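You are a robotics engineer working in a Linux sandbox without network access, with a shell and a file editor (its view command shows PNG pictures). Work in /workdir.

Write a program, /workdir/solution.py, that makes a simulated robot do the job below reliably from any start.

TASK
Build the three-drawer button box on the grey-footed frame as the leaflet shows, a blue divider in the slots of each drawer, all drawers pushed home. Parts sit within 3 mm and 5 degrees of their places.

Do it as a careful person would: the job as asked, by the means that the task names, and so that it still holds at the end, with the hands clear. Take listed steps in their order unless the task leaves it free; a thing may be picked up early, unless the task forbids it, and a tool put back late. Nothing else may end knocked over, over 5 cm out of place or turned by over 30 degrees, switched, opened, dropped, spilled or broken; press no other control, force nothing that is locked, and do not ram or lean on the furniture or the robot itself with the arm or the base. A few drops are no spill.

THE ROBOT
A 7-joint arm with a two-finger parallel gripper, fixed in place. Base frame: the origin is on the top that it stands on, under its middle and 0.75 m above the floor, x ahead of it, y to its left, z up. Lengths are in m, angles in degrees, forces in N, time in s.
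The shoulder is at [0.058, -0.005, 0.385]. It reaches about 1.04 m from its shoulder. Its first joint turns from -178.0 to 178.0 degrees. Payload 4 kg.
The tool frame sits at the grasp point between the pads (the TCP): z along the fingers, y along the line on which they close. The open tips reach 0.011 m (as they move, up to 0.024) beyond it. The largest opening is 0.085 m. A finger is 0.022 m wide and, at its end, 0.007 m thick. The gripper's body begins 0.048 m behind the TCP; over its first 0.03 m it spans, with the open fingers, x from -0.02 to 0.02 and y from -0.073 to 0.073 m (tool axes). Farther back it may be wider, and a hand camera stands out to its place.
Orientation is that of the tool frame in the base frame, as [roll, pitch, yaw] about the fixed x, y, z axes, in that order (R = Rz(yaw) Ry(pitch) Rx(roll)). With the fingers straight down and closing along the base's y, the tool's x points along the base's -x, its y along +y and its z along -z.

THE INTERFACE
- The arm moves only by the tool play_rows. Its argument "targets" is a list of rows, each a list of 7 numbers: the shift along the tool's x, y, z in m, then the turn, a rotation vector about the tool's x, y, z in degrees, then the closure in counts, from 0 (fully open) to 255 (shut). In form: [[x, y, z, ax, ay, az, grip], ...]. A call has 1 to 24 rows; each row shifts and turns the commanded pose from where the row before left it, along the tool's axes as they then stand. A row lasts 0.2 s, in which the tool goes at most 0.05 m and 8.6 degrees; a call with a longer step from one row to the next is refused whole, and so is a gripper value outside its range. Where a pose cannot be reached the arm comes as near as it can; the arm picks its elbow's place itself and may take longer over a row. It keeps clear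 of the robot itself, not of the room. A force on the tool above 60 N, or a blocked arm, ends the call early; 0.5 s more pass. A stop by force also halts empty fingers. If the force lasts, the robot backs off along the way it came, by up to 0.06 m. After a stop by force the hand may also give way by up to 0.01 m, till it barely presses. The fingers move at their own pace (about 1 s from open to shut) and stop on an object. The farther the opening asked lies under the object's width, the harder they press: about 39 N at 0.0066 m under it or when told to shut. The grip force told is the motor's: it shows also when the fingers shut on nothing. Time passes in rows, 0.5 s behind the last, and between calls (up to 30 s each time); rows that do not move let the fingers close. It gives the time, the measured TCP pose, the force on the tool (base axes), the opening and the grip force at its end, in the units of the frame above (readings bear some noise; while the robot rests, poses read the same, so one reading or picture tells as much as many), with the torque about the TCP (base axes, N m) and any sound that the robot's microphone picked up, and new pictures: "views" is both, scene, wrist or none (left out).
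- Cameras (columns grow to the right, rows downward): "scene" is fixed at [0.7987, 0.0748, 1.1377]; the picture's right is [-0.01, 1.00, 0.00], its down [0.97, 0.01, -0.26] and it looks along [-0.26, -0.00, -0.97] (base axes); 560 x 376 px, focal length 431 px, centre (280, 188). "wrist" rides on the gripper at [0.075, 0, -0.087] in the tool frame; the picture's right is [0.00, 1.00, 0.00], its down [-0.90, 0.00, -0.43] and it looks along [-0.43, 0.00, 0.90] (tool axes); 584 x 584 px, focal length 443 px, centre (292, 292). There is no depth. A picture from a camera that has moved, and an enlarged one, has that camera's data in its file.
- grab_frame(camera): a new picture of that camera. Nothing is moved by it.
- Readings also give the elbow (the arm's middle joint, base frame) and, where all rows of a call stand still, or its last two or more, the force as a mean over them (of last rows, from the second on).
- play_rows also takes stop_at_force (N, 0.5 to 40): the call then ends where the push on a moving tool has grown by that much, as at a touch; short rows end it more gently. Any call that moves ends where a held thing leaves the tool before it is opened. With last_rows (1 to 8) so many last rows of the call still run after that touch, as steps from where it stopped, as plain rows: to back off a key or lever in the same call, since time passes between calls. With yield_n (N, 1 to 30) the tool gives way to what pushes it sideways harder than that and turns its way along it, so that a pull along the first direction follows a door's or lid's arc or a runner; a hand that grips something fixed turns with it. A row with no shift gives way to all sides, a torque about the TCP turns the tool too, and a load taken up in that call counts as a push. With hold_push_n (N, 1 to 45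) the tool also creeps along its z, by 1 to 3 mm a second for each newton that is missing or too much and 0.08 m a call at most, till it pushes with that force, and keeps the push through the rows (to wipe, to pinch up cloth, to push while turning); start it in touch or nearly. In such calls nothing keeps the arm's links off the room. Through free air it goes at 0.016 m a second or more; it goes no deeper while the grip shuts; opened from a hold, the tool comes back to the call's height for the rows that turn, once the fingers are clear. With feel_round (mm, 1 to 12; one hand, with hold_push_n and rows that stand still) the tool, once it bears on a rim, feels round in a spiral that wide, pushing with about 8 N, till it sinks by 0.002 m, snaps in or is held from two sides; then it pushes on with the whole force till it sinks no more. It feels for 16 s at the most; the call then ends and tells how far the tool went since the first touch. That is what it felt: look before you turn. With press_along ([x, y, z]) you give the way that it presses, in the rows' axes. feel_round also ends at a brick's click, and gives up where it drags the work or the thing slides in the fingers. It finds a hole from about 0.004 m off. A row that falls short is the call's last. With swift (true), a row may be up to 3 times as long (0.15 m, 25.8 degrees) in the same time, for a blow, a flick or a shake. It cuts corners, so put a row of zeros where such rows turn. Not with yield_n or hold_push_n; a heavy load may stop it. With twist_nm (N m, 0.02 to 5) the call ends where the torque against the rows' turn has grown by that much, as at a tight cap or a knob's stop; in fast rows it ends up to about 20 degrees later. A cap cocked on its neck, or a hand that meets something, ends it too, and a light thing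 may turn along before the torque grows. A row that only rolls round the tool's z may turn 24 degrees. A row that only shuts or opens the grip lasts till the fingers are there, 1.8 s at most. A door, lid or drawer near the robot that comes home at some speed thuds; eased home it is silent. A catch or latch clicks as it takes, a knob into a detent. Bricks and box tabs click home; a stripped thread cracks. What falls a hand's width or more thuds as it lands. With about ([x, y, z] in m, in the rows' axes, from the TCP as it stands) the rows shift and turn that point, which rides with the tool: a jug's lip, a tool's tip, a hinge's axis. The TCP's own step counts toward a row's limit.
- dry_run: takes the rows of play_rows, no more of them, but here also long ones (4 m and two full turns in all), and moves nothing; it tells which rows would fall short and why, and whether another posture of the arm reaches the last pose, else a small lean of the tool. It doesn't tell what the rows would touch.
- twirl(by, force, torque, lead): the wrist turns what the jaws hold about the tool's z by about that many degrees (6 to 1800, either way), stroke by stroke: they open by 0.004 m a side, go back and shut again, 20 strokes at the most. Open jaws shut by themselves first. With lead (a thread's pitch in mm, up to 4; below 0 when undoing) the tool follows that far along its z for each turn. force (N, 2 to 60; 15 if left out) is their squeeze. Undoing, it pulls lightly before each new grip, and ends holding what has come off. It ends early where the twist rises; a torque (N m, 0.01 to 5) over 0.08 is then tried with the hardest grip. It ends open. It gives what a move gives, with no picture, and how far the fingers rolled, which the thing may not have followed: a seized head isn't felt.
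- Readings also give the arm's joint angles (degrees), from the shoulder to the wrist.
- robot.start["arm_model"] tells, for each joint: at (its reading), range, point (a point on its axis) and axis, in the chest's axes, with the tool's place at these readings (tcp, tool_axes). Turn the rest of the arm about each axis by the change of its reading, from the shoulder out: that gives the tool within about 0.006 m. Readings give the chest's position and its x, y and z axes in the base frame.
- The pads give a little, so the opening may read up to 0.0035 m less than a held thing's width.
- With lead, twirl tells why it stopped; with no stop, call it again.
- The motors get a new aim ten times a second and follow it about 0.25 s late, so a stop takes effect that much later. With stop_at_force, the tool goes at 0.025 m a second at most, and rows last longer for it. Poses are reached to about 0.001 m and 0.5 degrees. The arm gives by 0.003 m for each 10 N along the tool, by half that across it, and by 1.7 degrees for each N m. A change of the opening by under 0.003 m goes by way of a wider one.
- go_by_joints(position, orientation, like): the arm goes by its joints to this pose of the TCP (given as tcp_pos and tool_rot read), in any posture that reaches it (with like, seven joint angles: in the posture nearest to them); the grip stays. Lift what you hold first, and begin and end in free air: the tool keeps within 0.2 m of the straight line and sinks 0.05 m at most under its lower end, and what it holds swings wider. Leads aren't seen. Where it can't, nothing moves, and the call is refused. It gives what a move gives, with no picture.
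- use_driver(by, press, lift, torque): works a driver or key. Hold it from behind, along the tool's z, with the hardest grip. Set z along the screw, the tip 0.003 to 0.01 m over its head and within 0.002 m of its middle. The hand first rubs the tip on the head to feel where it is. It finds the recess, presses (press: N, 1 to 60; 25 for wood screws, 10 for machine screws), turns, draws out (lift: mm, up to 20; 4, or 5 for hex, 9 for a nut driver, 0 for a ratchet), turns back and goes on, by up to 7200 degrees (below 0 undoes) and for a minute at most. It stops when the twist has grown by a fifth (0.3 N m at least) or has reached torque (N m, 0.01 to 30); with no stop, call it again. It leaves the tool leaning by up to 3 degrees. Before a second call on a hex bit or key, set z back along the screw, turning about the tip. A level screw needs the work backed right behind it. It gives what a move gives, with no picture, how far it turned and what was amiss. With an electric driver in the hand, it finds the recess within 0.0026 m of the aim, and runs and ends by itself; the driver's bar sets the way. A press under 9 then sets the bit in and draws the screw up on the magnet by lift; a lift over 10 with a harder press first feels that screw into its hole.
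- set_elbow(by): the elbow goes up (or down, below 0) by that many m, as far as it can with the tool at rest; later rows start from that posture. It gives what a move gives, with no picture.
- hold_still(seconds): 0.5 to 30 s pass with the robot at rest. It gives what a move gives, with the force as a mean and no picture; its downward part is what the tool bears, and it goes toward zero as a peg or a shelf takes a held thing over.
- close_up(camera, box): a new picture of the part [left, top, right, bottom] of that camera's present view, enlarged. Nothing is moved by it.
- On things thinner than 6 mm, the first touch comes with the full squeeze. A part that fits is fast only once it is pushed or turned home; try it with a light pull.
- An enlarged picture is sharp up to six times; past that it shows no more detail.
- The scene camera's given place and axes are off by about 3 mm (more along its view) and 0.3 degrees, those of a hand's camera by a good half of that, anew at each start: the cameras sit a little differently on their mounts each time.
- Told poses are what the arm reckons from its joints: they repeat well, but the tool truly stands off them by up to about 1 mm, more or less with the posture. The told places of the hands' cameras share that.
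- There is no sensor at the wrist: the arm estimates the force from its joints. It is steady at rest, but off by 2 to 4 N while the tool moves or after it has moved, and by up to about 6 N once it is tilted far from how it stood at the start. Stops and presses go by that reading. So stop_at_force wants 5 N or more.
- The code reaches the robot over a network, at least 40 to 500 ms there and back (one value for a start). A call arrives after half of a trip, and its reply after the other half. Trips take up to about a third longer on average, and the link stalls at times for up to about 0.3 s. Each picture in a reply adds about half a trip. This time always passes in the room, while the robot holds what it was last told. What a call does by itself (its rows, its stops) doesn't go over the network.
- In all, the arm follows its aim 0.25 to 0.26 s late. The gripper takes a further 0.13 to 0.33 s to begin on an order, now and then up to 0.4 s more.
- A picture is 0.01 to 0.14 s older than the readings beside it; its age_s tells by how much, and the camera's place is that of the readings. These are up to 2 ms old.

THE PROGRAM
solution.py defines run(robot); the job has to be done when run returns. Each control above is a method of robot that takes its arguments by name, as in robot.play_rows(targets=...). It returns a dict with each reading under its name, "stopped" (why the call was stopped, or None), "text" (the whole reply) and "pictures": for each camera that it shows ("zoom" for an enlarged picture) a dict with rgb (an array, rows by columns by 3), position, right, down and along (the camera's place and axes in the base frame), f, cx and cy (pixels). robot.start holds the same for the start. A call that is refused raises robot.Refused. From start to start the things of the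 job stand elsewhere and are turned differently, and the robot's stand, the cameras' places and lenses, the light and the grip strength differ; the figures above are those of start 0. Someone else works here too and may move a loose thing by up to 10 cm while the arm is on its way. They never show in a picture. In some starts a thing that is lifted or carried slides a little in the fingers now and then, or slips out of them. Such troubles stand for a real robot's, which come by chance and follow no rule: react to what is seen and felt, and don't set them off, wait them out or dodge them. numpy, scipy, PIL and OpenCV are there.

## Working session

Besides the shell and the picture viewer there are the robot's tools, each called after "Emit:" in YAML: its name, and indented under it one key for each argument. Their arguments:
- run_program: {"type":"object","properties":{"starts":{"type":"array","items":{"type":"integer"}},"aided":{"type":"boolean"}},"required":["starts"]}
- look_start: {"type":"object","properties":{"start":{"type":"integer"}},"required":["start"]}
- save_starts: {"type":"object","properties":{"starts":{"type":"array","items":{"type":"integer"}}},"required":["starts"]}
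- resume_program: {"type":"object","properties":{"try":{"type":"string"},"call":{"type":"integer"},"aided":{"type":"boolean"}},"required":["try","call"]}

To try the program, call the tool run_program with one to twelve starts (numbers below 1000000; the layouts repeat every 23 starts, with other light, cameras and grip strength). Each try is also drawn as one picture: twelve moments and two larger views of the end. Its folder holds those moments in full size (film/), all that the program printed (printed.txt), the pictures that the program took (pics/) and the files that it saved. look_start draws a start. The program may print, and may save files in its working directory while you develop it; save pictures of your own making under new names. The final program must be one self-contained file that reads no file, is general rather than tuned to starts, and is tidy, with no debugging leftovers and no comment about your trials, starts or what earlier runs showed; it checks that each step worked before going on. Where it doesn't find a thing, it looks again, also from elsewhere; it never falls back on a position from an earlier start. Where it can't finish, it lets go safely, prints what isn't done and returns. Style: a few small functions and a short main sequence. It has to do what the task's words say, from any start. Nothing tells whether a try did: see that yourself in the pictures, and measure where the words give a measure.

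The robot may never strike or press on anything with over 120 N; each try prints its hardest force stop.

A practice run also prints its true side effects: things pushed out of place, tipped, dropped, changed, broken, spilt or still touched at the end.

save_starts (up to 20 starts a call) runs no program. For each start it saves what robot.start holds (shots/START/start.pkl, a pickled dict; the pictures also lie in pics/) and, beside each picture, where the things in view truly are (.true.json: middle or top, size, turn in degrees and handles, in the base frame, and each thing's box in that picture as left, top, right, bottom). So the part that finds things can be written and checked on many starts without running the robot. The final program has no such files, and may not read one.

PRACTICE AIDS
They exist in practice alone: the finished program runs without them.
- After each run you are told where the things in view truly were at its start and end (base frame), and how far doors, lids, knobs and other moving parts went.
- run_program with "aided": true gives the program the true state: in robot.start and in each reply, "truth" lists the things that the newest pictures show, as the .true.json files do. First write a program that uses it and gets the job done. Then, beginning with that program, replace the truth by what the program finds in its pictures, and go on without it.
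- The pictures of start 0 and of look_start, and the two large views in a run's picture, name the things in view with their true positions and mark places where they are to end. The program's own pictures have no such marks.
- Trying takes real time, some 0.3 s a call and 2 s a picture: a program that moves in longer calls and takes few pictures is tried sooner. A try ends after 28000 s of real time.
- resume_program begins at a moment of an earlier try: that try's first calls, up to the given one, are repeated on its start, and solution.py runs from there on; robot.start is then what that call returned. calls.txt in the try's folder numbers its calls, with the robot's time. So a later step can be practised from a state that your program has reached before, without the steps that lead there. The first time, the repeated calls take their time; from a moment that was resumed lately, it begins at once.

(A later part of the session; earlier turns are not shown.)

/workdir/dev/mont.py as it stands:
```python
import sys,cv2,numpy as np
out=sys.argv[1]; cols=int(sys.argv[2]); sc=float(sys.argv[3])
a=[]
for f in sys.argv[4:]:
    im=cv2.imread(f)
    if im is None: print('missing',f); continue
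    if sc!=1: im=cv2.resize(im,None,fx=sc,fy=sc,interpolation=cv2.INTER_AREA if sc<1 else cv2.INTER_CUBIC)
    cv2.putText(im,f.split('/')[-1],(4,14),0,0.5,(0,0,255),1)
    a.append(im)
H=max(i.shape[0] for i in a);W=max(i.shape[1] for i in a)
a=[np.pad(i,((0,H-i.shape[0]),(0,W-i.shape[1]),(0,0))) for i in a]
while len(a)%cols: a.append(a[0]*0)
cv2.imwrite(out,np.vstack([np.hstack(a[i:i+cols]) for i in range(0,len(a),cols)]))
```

```bash
cd /workdir && for s in 5 13; do echo == $s; grep -v -E "refresh|find_leaflet|park|REFUSED" runs/018_start$s/printed.txt | grep -B7 -A14 -E "left the tool; the comm|TOO FAR" | cut -c1-190; done
```

```text
== 5
[ 164.9 c81]    check error frame 0.5 [ 0.1  0.2 -0.1] [-0.1  0.1  0.1]
[ 164.9 c81] fetch drawer [521.4 249.2] at [-37.  -56.5  44. ] lean 0 roll 0 joints [  0.7  27.9  -1.  118.1 -17.7  44.4 -40.9]
[ 171.4 c84]    v35 sight drawer share 0.93 n 375 d [ 0.9 -0.3  0.7] [0.18, -0.06, -0.05] [521.  248.3  -1. ] yaw -97.74 tilt -0.25,-0.02
[ 176.2 c86]    ease 35 left [ 0.4  0.  -0.7] [-0.1 -0.1 -0.1] F [0.8, -4.8, 0.2]
[ 178.2 c88]    v36 fetch drawer share 0.78 n 164 d [-0.  -0.2 -0. ] [0.19, 0.0, 0.26] [521.4 248.8  -0.7] yaw -98.06 tilt -0.15,0.29
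[ 178.2 c88]    v36 fetch drawer share 0.93 n 197 d [ 1.5  0.  -0. ] [-0.23, -0.09, -0.02] [521.1 247.4  -0.9] yaw -98.04 tilt -0.24,0.07
[ 179.8 c89] insert drawer pull 30 misses 0 w 2.7 joints [  47.1   53.8   18.9   95.5  -27.1   35.2 -110.8]
[ 184.2 c90]    STOP stopped in row 17: the held thing left the tool; the command [-0.7, -1.7, 0.2] [0.4015, 0.1961, 0.1958] [28.6, 29.3, 0.3, 112.3, -2.7, 39.8, -41.0]
[ 184.2 c90]    TEXT ['heard: thud']
Step 4: stopped in row 17: the held thing left the tool; the commanded pose is now the measured one
[ 186.4 c92] survey {'drawer': 1}
[ 189.9 c95]    v38 identify drawer share 0.92 n 401 [494.8 247.2  -0.6] yaw -38.68 tilt -0.25,0.26
[ 189.9 c95] fetch drawer [494.8 247.2] at [ 37.  -56.5  44. ] lean 0 roll 0 joints [ 28.9  16.8   0.6 100.2  -2.   64.5 -42.2]
[ 200.6 c98]    v39 sight drawer share 0.91 n 405 d [-0.4 -0.3 -0.7] [0.07, 0.14, -0.04] [494.3 247.3  -0.7] yaw -38.72 tilt -0.14,0.07
[ 205.8 c100]    ease 48 left [ 0.2 -0.1  0.2] [0.1 0.1 0. ] F [-1.8, -1.1, -0.7]
[ 208.4 c102]    v40 fetch drawer share 0.67 n 108 d [-0.   0.1  0. ] [0.24, 0.0, 0.11] [494.4 247.2  -0.5] yaw -38.81 tilt -0.14,0.24
[ 208.4 c102]    v40 fetch drawer share 0.86 n 94 d [ 0.2 -0.   0.4] [-0.02, -0.48, -0.06] [494.2 247.3  -0.7] yaw -38.76 tilt -0.63,0.22
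[ 210.0 c103] insert drawer pull 30 misses 0 w 2.7 joints [ 25.6  50.2   4.5 103.3  -7.8  26.9 -54.4]
[ 215.8 c105]    v41 in_hand drawer share 0.95 n 86 d [ 0.  -0.1  0. ] [-0.25, -0.0, -0.02]  
[ 215.8 c105]    v41 sight frame share 0.91 n 235 d [-0.1  0.6 -0.1] [0.13, 0.15, -0.09] [360.3 122.2  57.3] yaw 36.80 tilt -0.04,0.41
[ 219.2 c107]    v42 in_hand drawer share 0.98 n 86 d [ 0. -0.  0.] [0.04, -0.0, -0.01]  
[ 233.1 c112]    ease 60 left [-1.1  0.4 -1.6] [0.2 0.1 0.1] F [1.3, -3.8, 3.7]
[ 233.9 c113]    v43 in_hand drawer share 0.92 n 33 d [0. 0. 0.] [-0.08, 0.0, 0.1]  
[ 233.9 c113]    insert error drawer 1.0 [ 0.7 -0.3  0.3] [-0.3  0.1 -0. ]
--
[ 239.4 c116]    v44 sight drawer share 0.82 n 372 d [ 0.2 -0.1 -0.5] [0.09, -0.23, 0.13] [361.9 121.5  61.2] yaw 37.19 tilt 0.10,0.21
[ 239.4 c116]    check error drawer 0.5 [ 0.4 -0.   0.1] [-0.  -0.1 -0.1]
[ 239.4 c116] fetch divider [630.  354.8] at [ 0.  0. 41.] lean 0 roll 0 joints [ 10.7  26.7 -12.1 128.6  12.2  25.5   4.7]
[ 247.3 c119]    v45 sight divider share 1.00 n 157 d [-0.8 -6.4 -0.8] [-0.03, -0.04, -0.01] [633.9 349.6   5.2] yaw 44.99 tilt 0.04,-0.03
[ 252.2 c121]    ease 35 left [-0.3  0.2 -0.1] [-0.2  0.3  0.3] F [1.1, -1.9, -0.5]
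[ 254.7 c123]    v46 fetch divider share 0.99 n 109 d [-0.  0. -0.] [-0.1, 0.0, 0.07] [633.4 350.6   5.3] yaw 45.23 tilt -0.10,0.47
[ 256.3 c124] insert divider pull 0 misses 0 w 2.7 joints [ 21.2  74.1 -31.1  46.9  32.8  65.7  89.7]
[ 259.1 c125]    STOP stopped in row 9: the held thing left the tool; the commande [-0.7, -2.4, -1.8] [0.5644, 0.2922, 0.1866] [14.2, 53.6, -34.3, 72.7, 32.5, 63.0, 80.4]
Step 5: stopped in row 9: the held thing left the tool; the commanded pose is now the measured one
[ 261.6 c127] survey {'divider': 1}
[ 265.0 c130]    v48 identify divider share 0.56 n 217 [660.8 377.4   6.5] yaw 46.16 tilt 0.06,0.01
[ 266.7 c132]    v50 identify divider share 0.42 n 157 [660.6 385.2   6. ] yaw -138.85 tilt -0.02,0.01
[ 266.7 c133]    v51 identify divider share 0.29 n 218 [143.7 248.4   5.9] yaw 46.97 tilt 0.00,-0.01
[ 274.8 c137]    v53 identify divider share 0.43 n 158 [660.6 385.2   6. ] yaw 41.14 tilt 0.02,-0.01
[ 274.8 c138]    v54 identify divider share 0.29 n 218 [144.4 247.8   5.9] yaw -133.09 tilt -0.00,0.01
[ 281.2 c143]    v57 identify divider share 0.41 n 158 [660.6 385.2   6. ] yaw 41.17 tilt 0.02,0.00
[ 281.2 c144]    v58 identify divider share 0.32 n 218 [144.7 247.6   6. ] yaw -133.18 tilt 0.03,0.01
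[ 288.4 c148]    v61 identify divider share 0.45 n 154 [657.7 385.6   6. ] yaw -133.13 tilt 0.04,0.00
[ 288.4 c149]    v62 identify divider share 0.32 n 218 [146.5 246.    6. ] yaw -133.51 tilt 0.00,0.00
[ 290.7 c151]    v64 identify divider share 0.43 n 147 [661.7 378.6   5.7] yaw 45.02 tilt 0.14,0.03
[ 290.7 c152]    v65 identify divider share 0.00 n 8 [284.7 271.9   6. ] yaw 132.11 tilt 0.00,0.00
[ 295.5 c155]    v67 identify divider share 0.41 n 141 [657.6 385.8   6. ] yaw -133.12 tilt 0.03,0.01
[ 295.5 c156]    v68 identify divider share 0.32 n 218 [145.  247.6   6. ] yaw -133.51 tilt 0.01,0.00
== 13
[  85.1 c23] let_go joints [-54.8  59.3  10.5  98.9 -28.3  53.9  -4.2] ideal [-60.9  58.9   0.   99.4   0.   48.6 -29. ]
[  86.8 c24] fetch drawer [597.6  87.9] at [ 37.  -56.5  44. ] lean 0 roll 0 joints [-54.8  59.4  10.4  98.9 -28.3  53.8  -4.1]
[  96.5 c27]    v13 sight drawer share 0.86 n 372 d [ 0.9 -2.2  0.4] [-0.06, -0.21, -0.01] [596.2  89.7   0.4] yaw -163.40 tilt 0.21,-0.06
[ 101.0 c29]    ease 35 left [-0.1  0.4  0.5] [ 0.2 -0.  -0.1] F [-1.0, 1.7, 0.3]
[ 103.2 c31]    v14 fetch drawer share 0.85 n 142 d [0.  0.3 0. ] [0.57, 0.0, -0.27] [596.   90.1  -0.2] yaw -163.23 tilt 0.50,-0.77
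[ 103.2 c31]    v14 fetch drawer share 0.92 n 141 d [ 0.6 -0.2 -0.1] [-0.27, 0.07, 0.15] [596.6  90.1   0.1] yaw -163.38 tilt 0.43,-0.50
[ 104.7 c32] insert drawer pull 30 misses 0 w 2.9 joints [13.3 53.  -3.  94.5  4.2 33.  -2.1]
[ 111.1 c34]    v15 in_hand drawer TOO FAR
Step 1: the drawer has moved in the fingers
[ 112.4 c35] set_down [596.2  89.7   0.4] yaw -163.40 tilt 0.21,-0.06
[ 121.3 c38]    STOP stopped in row 10: the force on the tool changed by as much  [-1.7, 0.3, 2.4] [0.5442, 0.1339, 0.0623] [12.6, 53.2, -4.6, 94.7, 7.3, 32.5, -5.1]
[ 121.3 c38]    ease 46 left [ -0.1  -0.7 -19.4] [-0.  -0.1  0. ] F [-1.7, 0.3, 2.4]
[ 121.3 c38] let_go joints [12.6 53.2 -4.6 94.7  7.3 32.5 -5.1] ideal [16.1 53.3  0.  94.1  0.  32.8  0.4]
[ 122.5 c39] fetch drawer [596.2  89.7] at [ 37.  -56.5  44. ] lean 0 roll 0 joints [12.5 53.2 -4.6 94.9  7.3 32.4 -5. ]
[ 130.1 c42]    v16 sight drawer share 0.91 n 371 d [ 1.7 -0.3 -0.1] [-0.08, -0.11, -0.02] [594.4  89.5   0.2] yaw -163.42 tilt 0.31,-0.15
[ 134.8 c44]    ease 35 left [-0.1 -0.3  0.1] [-0.2 -0.3 -0.1] F [-1.5, 0.0, -0.1]
[ 137.1 c46]    v17 fetch drawer share 0.86 n 216 d [ 0. -0.  0.] [-0.01, 0.0, -0.03] [593.8  89.8  -0.3] yaw -163.57 tilt 0.71,-0.49
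[ 137.1 c46]    v17 fetch drawer share 0.91 n 207 d [ 1.1 -0.  -0.2] [-0.01, -0.05, 0.01] [594.9  90.1  -0.1] yaw -163.58 tilt 0.76,-0.48
[ 138.6 c47] insert drawer pull 30 misses 0 w 2.9 joints [11.6 53.  -5.3 94.6  6.5 33.1 -3.9]
[ 141.1 c48]    STOP stopped in row 7: the held thing left the tool; the commande [-1.7, 0.9, -0.8] [0.5206, 0.1364, 0.137] [9.4, 43.6, -10.4, 98.6, 10.7, 38.9, 7.9]
Step 1: stopped in row 7: the held thing left the tool; the commanded pose is now the measured one
[ 143.4 c50] survey {'drawer': 1}
[ 146.8 c53]    v19 identify drawer share 0.93 n 504 [572.5  93.3  -0.1] yaw -163.26 tilt 0.18,0.06
[ 146.8 c53] fetch drawer [572.5  93.3] at [ 37.  -56.5  44. ] lean 0 roll 0 joints [  7.5  30.8 -13.1  91.    7.4  58.9  10.6]
[ 157.4 c56]    v20 sight drawer share 0.93 n 377 d [-0.8 -0.   0. ] [-0.14, -0.27, 0.03] [573.3  93.5   0. ] yaw -163.24 tilt 0.27,-0.14
[ 162.1 c58]    ease 36 left [-0.1  0.4  0.2] [ 0.   0.2 -0.2] F [-1.2, 0.5, 0.8]
[ 164.3 c60]    v21 fetch drawer share 0.91 n 211 d [-0.  -0.1  0. ] [-0.1, -0.0, 0.0] [574.9  92.8   0.5] yaw -162.90 tilt 0.17,0.10
[ 164.3 c60]    v21 fetch drawer share 0.91 n 217 d [-0.8  0.1  0.5] [0.09, 0.1, -0.08] [574.2  92.7   0. ] yaw -162.83 tilt 0.07,0.00
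[ 165.8 c61] insert drawer pull 30 misses 0 w 2.9 joints [13.4 51.7 -4.4 98.7  6.6 30.3 -4.8]
[ 172.0 c63]    v22 in_hand drawer share 0.98 n 197 d [-0.  0.  0.] [-0.04, -0.0, 0.03]  
[ 172.0 c63]    v22 sight base share 0.91 n 152 d [-1.7  0.4  0.6] [-0.1, -0.02, 0.01] [382.4 141.6   8.6] yaw -50.78 tilt 0.02,-0.10
[ 175.7 c65]    v23 in_hand drawer share 0.96 n 197 d [-0. -0.  0.] [-0.01, -0.0, 0.01]  
[ 189.4 c70]    ease 60 left [-0.7  0.7 -1.2] [ 0.2 -0.2 -0.2] F [-2.1, 0.1, 0.3]
[ 190.2 c71]    v24 in_hand drawer share 0.99 n 192 d [-0. -0. -0.] [-0.12, -0.0, -0.1]  
[ 190.2 c71]    insert error drawer 1.9 [1.2 1.  0.2] [ 0.3  0.1 -0.2]
--
[ 335.1 c145]    v46 sight drawer share 0.87 n 481 d [ 0.3 -0.3 -0.8] [-0.16, -0.22, -0.03] [383.5 141.9  61.8] yaw -50.68 tilt 0.07,-0.06
[ 335.1 c145]    check error drawer 0.3 [-0.1  0.1 -0.1] [-0.  -0.  -0.1]
[ 335.1 c145] fetch divider [636.  347.2] at [ 0.  0. 41.] lean 0 roll 0 joints [ -5.5  28.1 -30.7 118.4  21.8  39.1  89.9]
[ 344.9 c149]    v47 sight divider share 0.99 n 156 d [-0.4 -2.9 -0.2] [-0.04, 0.12, 0.13] [634.3 349.5   5.8] yaw -134.95 tilt -0.12,-0.04
[ 349.6 c151]    ease 36 left [0.  0.  0.2] [ 0.   0.3 -0.2] F [-1.5, 1.2, 0.4]
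[ 351.8 c153]    v48 fetch divider share 0.83 n 159 d [-0. -0. -0.] [0.15, 0.0, 0.03] [634.3 349.5   5.7] yaw -135.13 tilt -0.25,-0.04
[ 353.3 c154] insert divider pull 0 misses 0 w 2.9 joints [ 37.1  70.7  17.3  48.9 -18.8  62.6 -67.4]
[ 355.8 c155]    STOP stopped in row 7: the held thing left the tool; the commande [-1.8, 0.6, -0.4] [0.6033, 0.3222, 0.1864] [36.6, 55.7, 15.4, 58.9, -14.8, 67.5, -55.7]
Step 5: stopped in row 7: the held thing left the tool; the commanded pose is now the measured one
[ 357.9 c157] survey {'divider': 1}
[ 361.3 c160]    v50 identify divider share 0.62 n 219 [610.8 317.4   6. ] yaw 44.50 tilt -0.74,-0.02
[ 361.3 c160] fetch divider [610.8 317.4] at [ 0.  0. 41.] lean 0 roll 0 joints [ 35.7  49.7  16.   44.9 -13.2  87.1 -58.2]
[ 371.1 c164]    v51 sight divider share 0.64 n 143 d [  3.3  -1.4 -16.3] [0.0, -0.03, -0.15] [614.1 318.8 -10.3] yaw 44.35 tilt 0.03,0.00
Step 5: the divider is not where it was
[ 373.2 c166] survey {'divider': 1}
[ 376.5 c169]    v53 identify divider share 0.40 n 201 [635.3 348.8   5.4] yaw 43.81 tilt -0.26,0.00
[ 378.0 c171]    v55 identify divider share 0.31 n 217 [615.6 308.9   6. ] yaw -137.96 tilt -0.03,-0.01
[ 378.0 c172]    v56 identify divider share 0.58 n 216 [  5.1 291.    6. ] yaw -124.81 tilt 0.06,0.00
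[ 387.1 c176]    v58 identify divider share 0.35 n 217 [616.5 308.5   6. ] yaw 42.27 tilt 0.08,0.01
[ 387.1 c177]    v59 identify divider share 0.34 n 217 [ 21.7 234.6   6. ] yaw 89.69 tilt -0.02,-0.00
[ 393.2 c182]    v62 identify divider share 0.35 n 217 [616.2 308.7   6. ] yaw 42.42 tilt 0.06,0.03
[ 393.2 c183]    v63 identify divider share 0.26 n 217 [ 20.2 234.7   6. ] yaw 90.59 tilt -0.01,0.01
[ 400.0 c187]    v66 identify divider share 0.34 n 217 [616.3 308.6   6. ] yaw 42.38 tilt 0.07,0.02
```

```bash
cd /workdir && grep -v -E "find_leaflet|park|REFUSED" runs/018_start11/printed.txt | awk '/check error drawer/{n++} n>=1' | head -75 | cut -c1-190
```

```text
[  72.6 c32]    check error drawer 0.5 [-0.4 -0.1  0.2] [-0.   0.1  0. ]
[  72.6 c32] fetch divider [301.2 156. ] at [ 0.  0. 41.] lean 0 roll 0 joints [ 25.2  55.4  26.2  77.9 -27.4  53.1  14.1]
[  79.8 c35]    v16 sight divider share 0.94 n 174 d [-5.7 -4.3 -0.2] [-0.04, 0.06, 0.14] [295.5 151.7   5.8] yaw 0.09 tilt -0.06,-0.04
[  84.9 c37]    ease 35 left [ 0.1  0.  -0.5] [-0.1  0.2 -0.1] F [-1.1, -1.3, -0.4]
[  87.2 c39]    v17 fetch divider share 1.00 n 130 d [0. 0. 0.] [0.17, 0.0, -0.09] [295.1 151.7   5.7] yaw 0.09 tilt -0.37,-0.04
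[  88.7 c40] insert divider pull 0 misses 0 w 2.7 joints [ 32.5  43.4  -0.1 138.   -7.3  -1.2  64.7]
[  93.9 c42]    v18 in_hand divider share 0.98 n 130 d [-0.  0.  0.] [0.05, 0.0, -0.04]  [168.5 539.5 201. ]
[  93.9 c42]    v18 sight base share 0.90 n 331 d [ 0.1 -0.2 -0.2] [-0.17, -0.04, -0.02] [616.5 122.6   7.1] yaw 6.32 tilt 0.06,-0.17
[  93.9 c42]    v18 refresh drawer share 0.96 n 246 d [-0.4  0.3 -0. ] [0.03, -0.02, -0.01] [616.2 121.9  11.1] yaw 6.31 tilt 0.08,-0.15
[  97.3 c44]    v19 in_hand divider share 0.80 n 136 d [ 1.6 -0.1 -7.7] [-0.27, 0.2, 0.13] SLID [167.5 559.5 201. ]
[  97.3 c44]    v19 refresh drawer share 0.98 n 208 d [0.  0.1 0.3] [-0.01, -0.01, 0.08] [616.2 122.   11.4] yaw 6.39 tilt 0.08,-0.15
[ 102.9 c48]    STOP stopped in row 5: the force on the tool changed by as much a [-1.7, -3.3, 1.4] [0.6174, 0.1208, 0.0903] [18.8, 56.1, 6.4, 78.7, 1.0, 46.1, 80.3]
[ 102.9 c48]    ease 47 left [ -1.1   0.3 -43. ] [ 0.2  5.6 -0.1] F [-1.7, -3.3, 1.4]
[ 103.8 c49]    v20 in_hand divider share 1.00 n 129 d [-1.5  0.1  7. ] [0.06, 0.11, -0.07] SLID [168.5 540.5 200. ]
[ 103.8 c49]    insert error divider 40.7 [ 1.5 -5.1 35.2] [-5.5 -0.2 -0. ]
Step 2: the divider did not go home
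[ 105.5 c50] insert divider pull 0 misses 1 w 2.7 joints [18.7 52.7  6.2 78.3  1.4 49.8 80.4]
[ 108.8 c52]    v21 in_hand divider share 1.00 n 130 d [-0. -0.  0.] [-0.14, -0.0, -0.03]  [168.5 540.5 200. ]
[ 108.8 c52]    v21 sight base share 0.94 n 331 d [-0.1  0.2  0.5] [0.03, -0.03, 0.0] [616.4 122.9   7.6] yaw 6.33 tilt 0.09,-0.14
[ 108.8 c52]    v21 refresh drawer share 0.93 n 258 d [-0.3  0.3 -0.1] [0.03, -0.0, 0.02] [616.1 122.1  11.5] yaw 6.34 tilt 0.09,-0.10
[ 112.1 c54]    v22 in_hand divider share 0.87 n 137 d [ 1.4 -0.1 -6.4] [0.07, -0.71, 0.1] SLID [168.5 559.5 200. ]
[ 112.1 c54]    v22 refresh drawer share 0.98 n 207 d [ 0.1 -0.1 -0.2] [-0.03, -0.01, 0.05] [616.3 122.   11.3] yaw 6.40 tilt 0.09,-0.13
[ 121.7 c58]    STOP stopped in row 24: the force on the tool changed by as much  [0.1, -1.1, 0.8] [0.6167, 0.1218, 0.0562] [12.2, 59.1, 0.2, 79.3, -0.6, 41.6, 85.1]
[ 121.7 c58]    ease 47 left [-0.3 -0.6 -8.4] [-0.  -0.1  0.3] F [0.1, -1.1, 0.8]
[ 122.5 c59]    v23 in_hand divider share 0.86 n 108 d [0.8 0.  2.5] [-0.12, 2.94, -0.06] SLID [197.5 541.5 260. ]
[ 122.5 c59]    insert error divider 9.0 [0.4 4.1 5.1] [ 3.  -0.1  0.4]
Step 2: the divider did not go home
[ 124.7 c60] insert divider pull 0 misses 2 w 2.7 joints [12.1 53.2 -0.2 79.1  0.  47.6 84.6]
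[ 128.2 c62]    v24 in_hand divider share 1.00 n 130 d [-1.9  0.1  3.7] [0.1, -2.56, -0.04] SLID [168.5 541.5 199. ]
[ 128.2 c62]    v24 sight base share 0.95 n 339 d [ 0.1  0.4 -0. ] [-0.01, -0.0, 0.16] [616.4 123.3   7.5] yaw 6.48 tilt 0.09,-0.15
[ 128.2 c62]    v24 refresh drawer share 0.95 n 271 d [-0.2  0.1 -0. ] [0.01, -0.01, 0.29] [616.3 122.3  11.5] yaw 6.78 tilt 0.09,-0.14
[ 131.5 c64]    v25 in_hand divider share 0.87 n 127 d [ 1.6 -0.2 -7.3] [-0.01, -0.78, 0.19] SLID [168.5 563.5 199. ]
[ 131.5 c64]    v25 refresh drawer share 0.99 n 207 d [-0.  -0.2 -0. ] [-0.01, 0.02, 0.02] [616.3 122.1  11.5] yaw 6.79 tilt 0.07,-0.15
[ 138.2 c68]    STOP stopped in row 10: the force on the tool changed by as much  [-1.4, -1.3, -0.8] [0.6182, 0.122, 0.0877] [16.8, 56.4, 3.6, 78.3, 2.6, 46.0, 80.3]
[ 138.2 c68]    ease 47 left [ -0.8  -0.9 -40.8] [0.  5.4 0. ] F [-1.4, -1.3, -0.8]
[ 139.0 c69]    v26 in_hand divider share 1.00 n 128 d [-1.2  0.2  7.4] [0.1, -3.09, -0.17] SLID [172.5 550.5 192. ]
[ 139.0 c69]    insert error divider 41.2 [ 1.9 -5.2 32.9] [-8.5  0.1  0.2]
Step 2: the divider did not go home
[ 141.0 c70] set_down [295.5 151.7   5.8] yaw 0.09 tilt -0.06,-0.04
[ 148.3 c72]    STOP stopped in row 11: the force on the tool changed by as much  [-1.2, -0.8, 1.4] [0.2969, 0.15, 0.0587] [24.8, 45.7, -5.0, 140.0, -3.1, -7.5, 64.9]
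[ 148.3 c72]    ease 46 left [ -1.4   0.5 -13.2] [ 0.3 -0.  -0. ] F [-1.2, -0.8, 1.4]
[ 148.3 c72] let_go joints [ 24.8  45.7  -5.  140.   -3.1  -7.5  64.9] ideal [ 29.6  45.3   0.  139.4   0.   -6.7  60.4]
[ 149.5 c73] fetch divider [261.3 156.2] at [-0.  -3.6 43. ] lean -15 roll 0 joints [ 24.8  45.6  -5.  139.7  -3.1  -6.8  64.9]
[ 154.3 c76]    v27 sight divider share 0.98 n 172 d [ 6.3  4.3 -0.7] [0.11, 0.06, 0.28] [254.9 151.9   5.3] yaw -179.77 tilt -0.06,0.11
[ 159.2 c78]    ease 35 left [-0.4  1.2 -0.6] [ 0.   0.1 -0. ] F [-0.7, -1.4, 0.7]
[ 161.5 c80]    v28 fetch divider share 0.98 n 128 d [ 0. -0. -0.] [-0.12, 0.0, -0.07] [254.9 153.1   5.3] yaw -179.65 tilt -0.29,0.11
[ 163.1 c81] insert divider pull 0 misses 3 w 2.7 joints [ 62.3  45.9  16.  134.   -6.8  13.   47.2]
[ 171.9 c84]    v29 in_hand divider share 0.93 n 127 d [-1.2  0.  -0.2] [0.1, 0.33, -0.05] SLID [157.5 495.5 236. ]
[ 171.9 c84]    v29 sight base share 0.89 n 184 d [-0.2  0.6  0.2] [0.2, -0.04, 0.07] [616.2 123.9   7.7] yaw 6.56 tilt 0.12,0.05
[ 171.9 c84]    v29 refresh drawer share 0.79 n 267 d [ 0.1 -0.5  0. ] [0.0, 0.02, 0.23] [616.5 122.4  11.7] yaw 6.79 tilt 0.10,0.06
[ 175.6 c86]    v30 in_hand divider share 0.93 n 127 d [0. 0. 0.] [0.04, -0.0, 0.0]  [157.5 495.5 236. ]
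[ 175.6 c86]    v30 refresh drawer share 0.88 n 318 d [ 0.1 -0.3 -0.2] [0.13, 0.05, 0.02] [616.6 122.1  11.5] yaw 6.81 tilt 0.05,0.19
[ 186.0 c91]    ease 47 left [-0.2 -0.3 -1.3] [-0.  -0.2 -0.1] F [-0.2, -3.3, 5.2]
[ 186.9 c92]    v31 in_hand divider share 0.89 n 85 d [-0.  0.  0.] [0.06, 0.0, 0.05]  [235.5 496.5 244. ]
[ 186.9 c92]    insert error divider 1.3 [-0.5  0.8  0.3] [-0.2 -0.1 -0.2]
[ 186.9 c92] let_go joints [ 25.8  66.3  42.5  81.  -64.5  63.  -45. ] ideal [  4.3  60.1   0.   79.3   0.   41.3 -87.7]
[ 192.1 c95]    v32 sight divider share 0.98 n 114 d [-0.4  1.  -1.3] [0.03, -0.05, 0.02] [615.5 123.8  13.5] yaw 6.67 tilt 0.16,0.01
[ 192.1 c95]    v32 refresh frame share 0.95 n 75 d [ 6.6 -3.1 -1.2] [0.02, 0.1, 0.19] [692.8 310.1  -1.2] yaw -134.99 tilt -0.10,0.02
[ 192.1 c95]    v32 refresh drawer share 0.85 n 355 d [-0.4  0.8  0.1] [-0.04, 0.01, -0.34] [616.1 122.8  11.6] yaw 6.46 tilt 0.03,0.15
[ 192.1 c95]    check error divider 0.4 [-0.2  0.2 -0.1] [0.  0.1 0.1]
[ 192.1 c95] fetch frame [692.8 310.1] at [58.  0. 40.] lean 0 roll 0 joints [ 23.2  64.8  44.1  67.6 -58.8  72.6 -55.6]
[ 198.2 c98]    v33 sight frame share 0.98 n 332 d [1.2 1.6 0.5] [0.16, -0.19, 0.02] [693.1 308.2  -0.6] yaw -134.97 tilt 0.09,0.17
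[ 203.4 c100]    ease 48 left [ 0.2  0.4 -0.1] [0.  0.1 0.2] F [-1.5, -2.0, -0.6]
[ 205.7 c102]    v34 fetch frame share 0.86 n 124 d [-0. -0. -0.] [0.21, -0.0, -0.08] [692.8 308.1  -0.6] yaw -134.82 tilt -0.11,0.17
[ 205.7 c102]    v34 fetch frame share 0.83 n 125 d [-0.1 -0.   0.1] [0.04, -0.02, 0.03] [692.8 308.2  -0.7] yaw -134.86 tilt -0.15,0.15
[ 207.3 c103] insert frame pull 0 misses 0 w 4.0 joints [ 41.6  73.3  45.7  57.5 -48.5  65.9 -45.1]
[ 215.0 c106]    v35 in_hand frame share 0.98 n 122 d [ 0.  -0.1  0. ] [-0.4, -0.0, -0.06]  
[ 215.0 c106]    v35 sight base share 0.91 n 299 d [ 0.4 -0.2 -0.4] [-0.13, 0.1, -0.02] [616.6 123.8   7.4] yaw 6.53 tilt 0.02,-0.08
[ 218.7 c108]    v36 in_hand frame share 1.00 n 122 d [0. 0. 0.] [-0.09, -0.0, -0.03]  
[ 218.7 c108]    v36 refresh base share 0.85 n 151 d [-0.1 -0.6  0.1] [0.18, 0.0, -0.07] [616.5 123.1   7.4] yaw 6.46 tilt 0.02,0.10
[ 224.9 c112]    STOP stopped in row 7: the force on the tool changed by as much a [-0.9, -1.3, -1.4] [0.6747, 0.1298, 0.1012] [18.9, 61.7, 16.2, 63.3, -17.1, 57.4, 94.9]
[ 224.9 c112]    ease 14 left [-0.5 -0.1 -4.5] [ 0.  -0.   0.2] F [-0.9, -1.3, -1.4]
[ 225.8 c113]    v37 in_hand frame share 1.00 n 122 d [0. 0. 0.] [0.06, -0.0, -0.02]  
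[ 225.8 c113]    insert error frame 3.5 [ 0.4 -0.   3.4] [0.  0.  0.2]
Step 3: the frame did not go home
```

```bash
cd /workdir/runs && python3 ../dev/mont.py /tmp/m111.png 3 0.6 018_start5/v047.jpg 018_start5/v048.jpg 018_start5/v050.jpg 018_start13/v049.jpg 018_start13/v051.jpg 018_start13/v613.jpg; python3 ../dev/mont.py /tmp/m112.png 3 0.62 018_start11/v018.jpg 018_start11/v019.jpg 018_start11/v026.jpg 018_start3/v053.jpg 018_start3/v054.jpg 018_start3/v071.jpg
```

```text
(no output)
```

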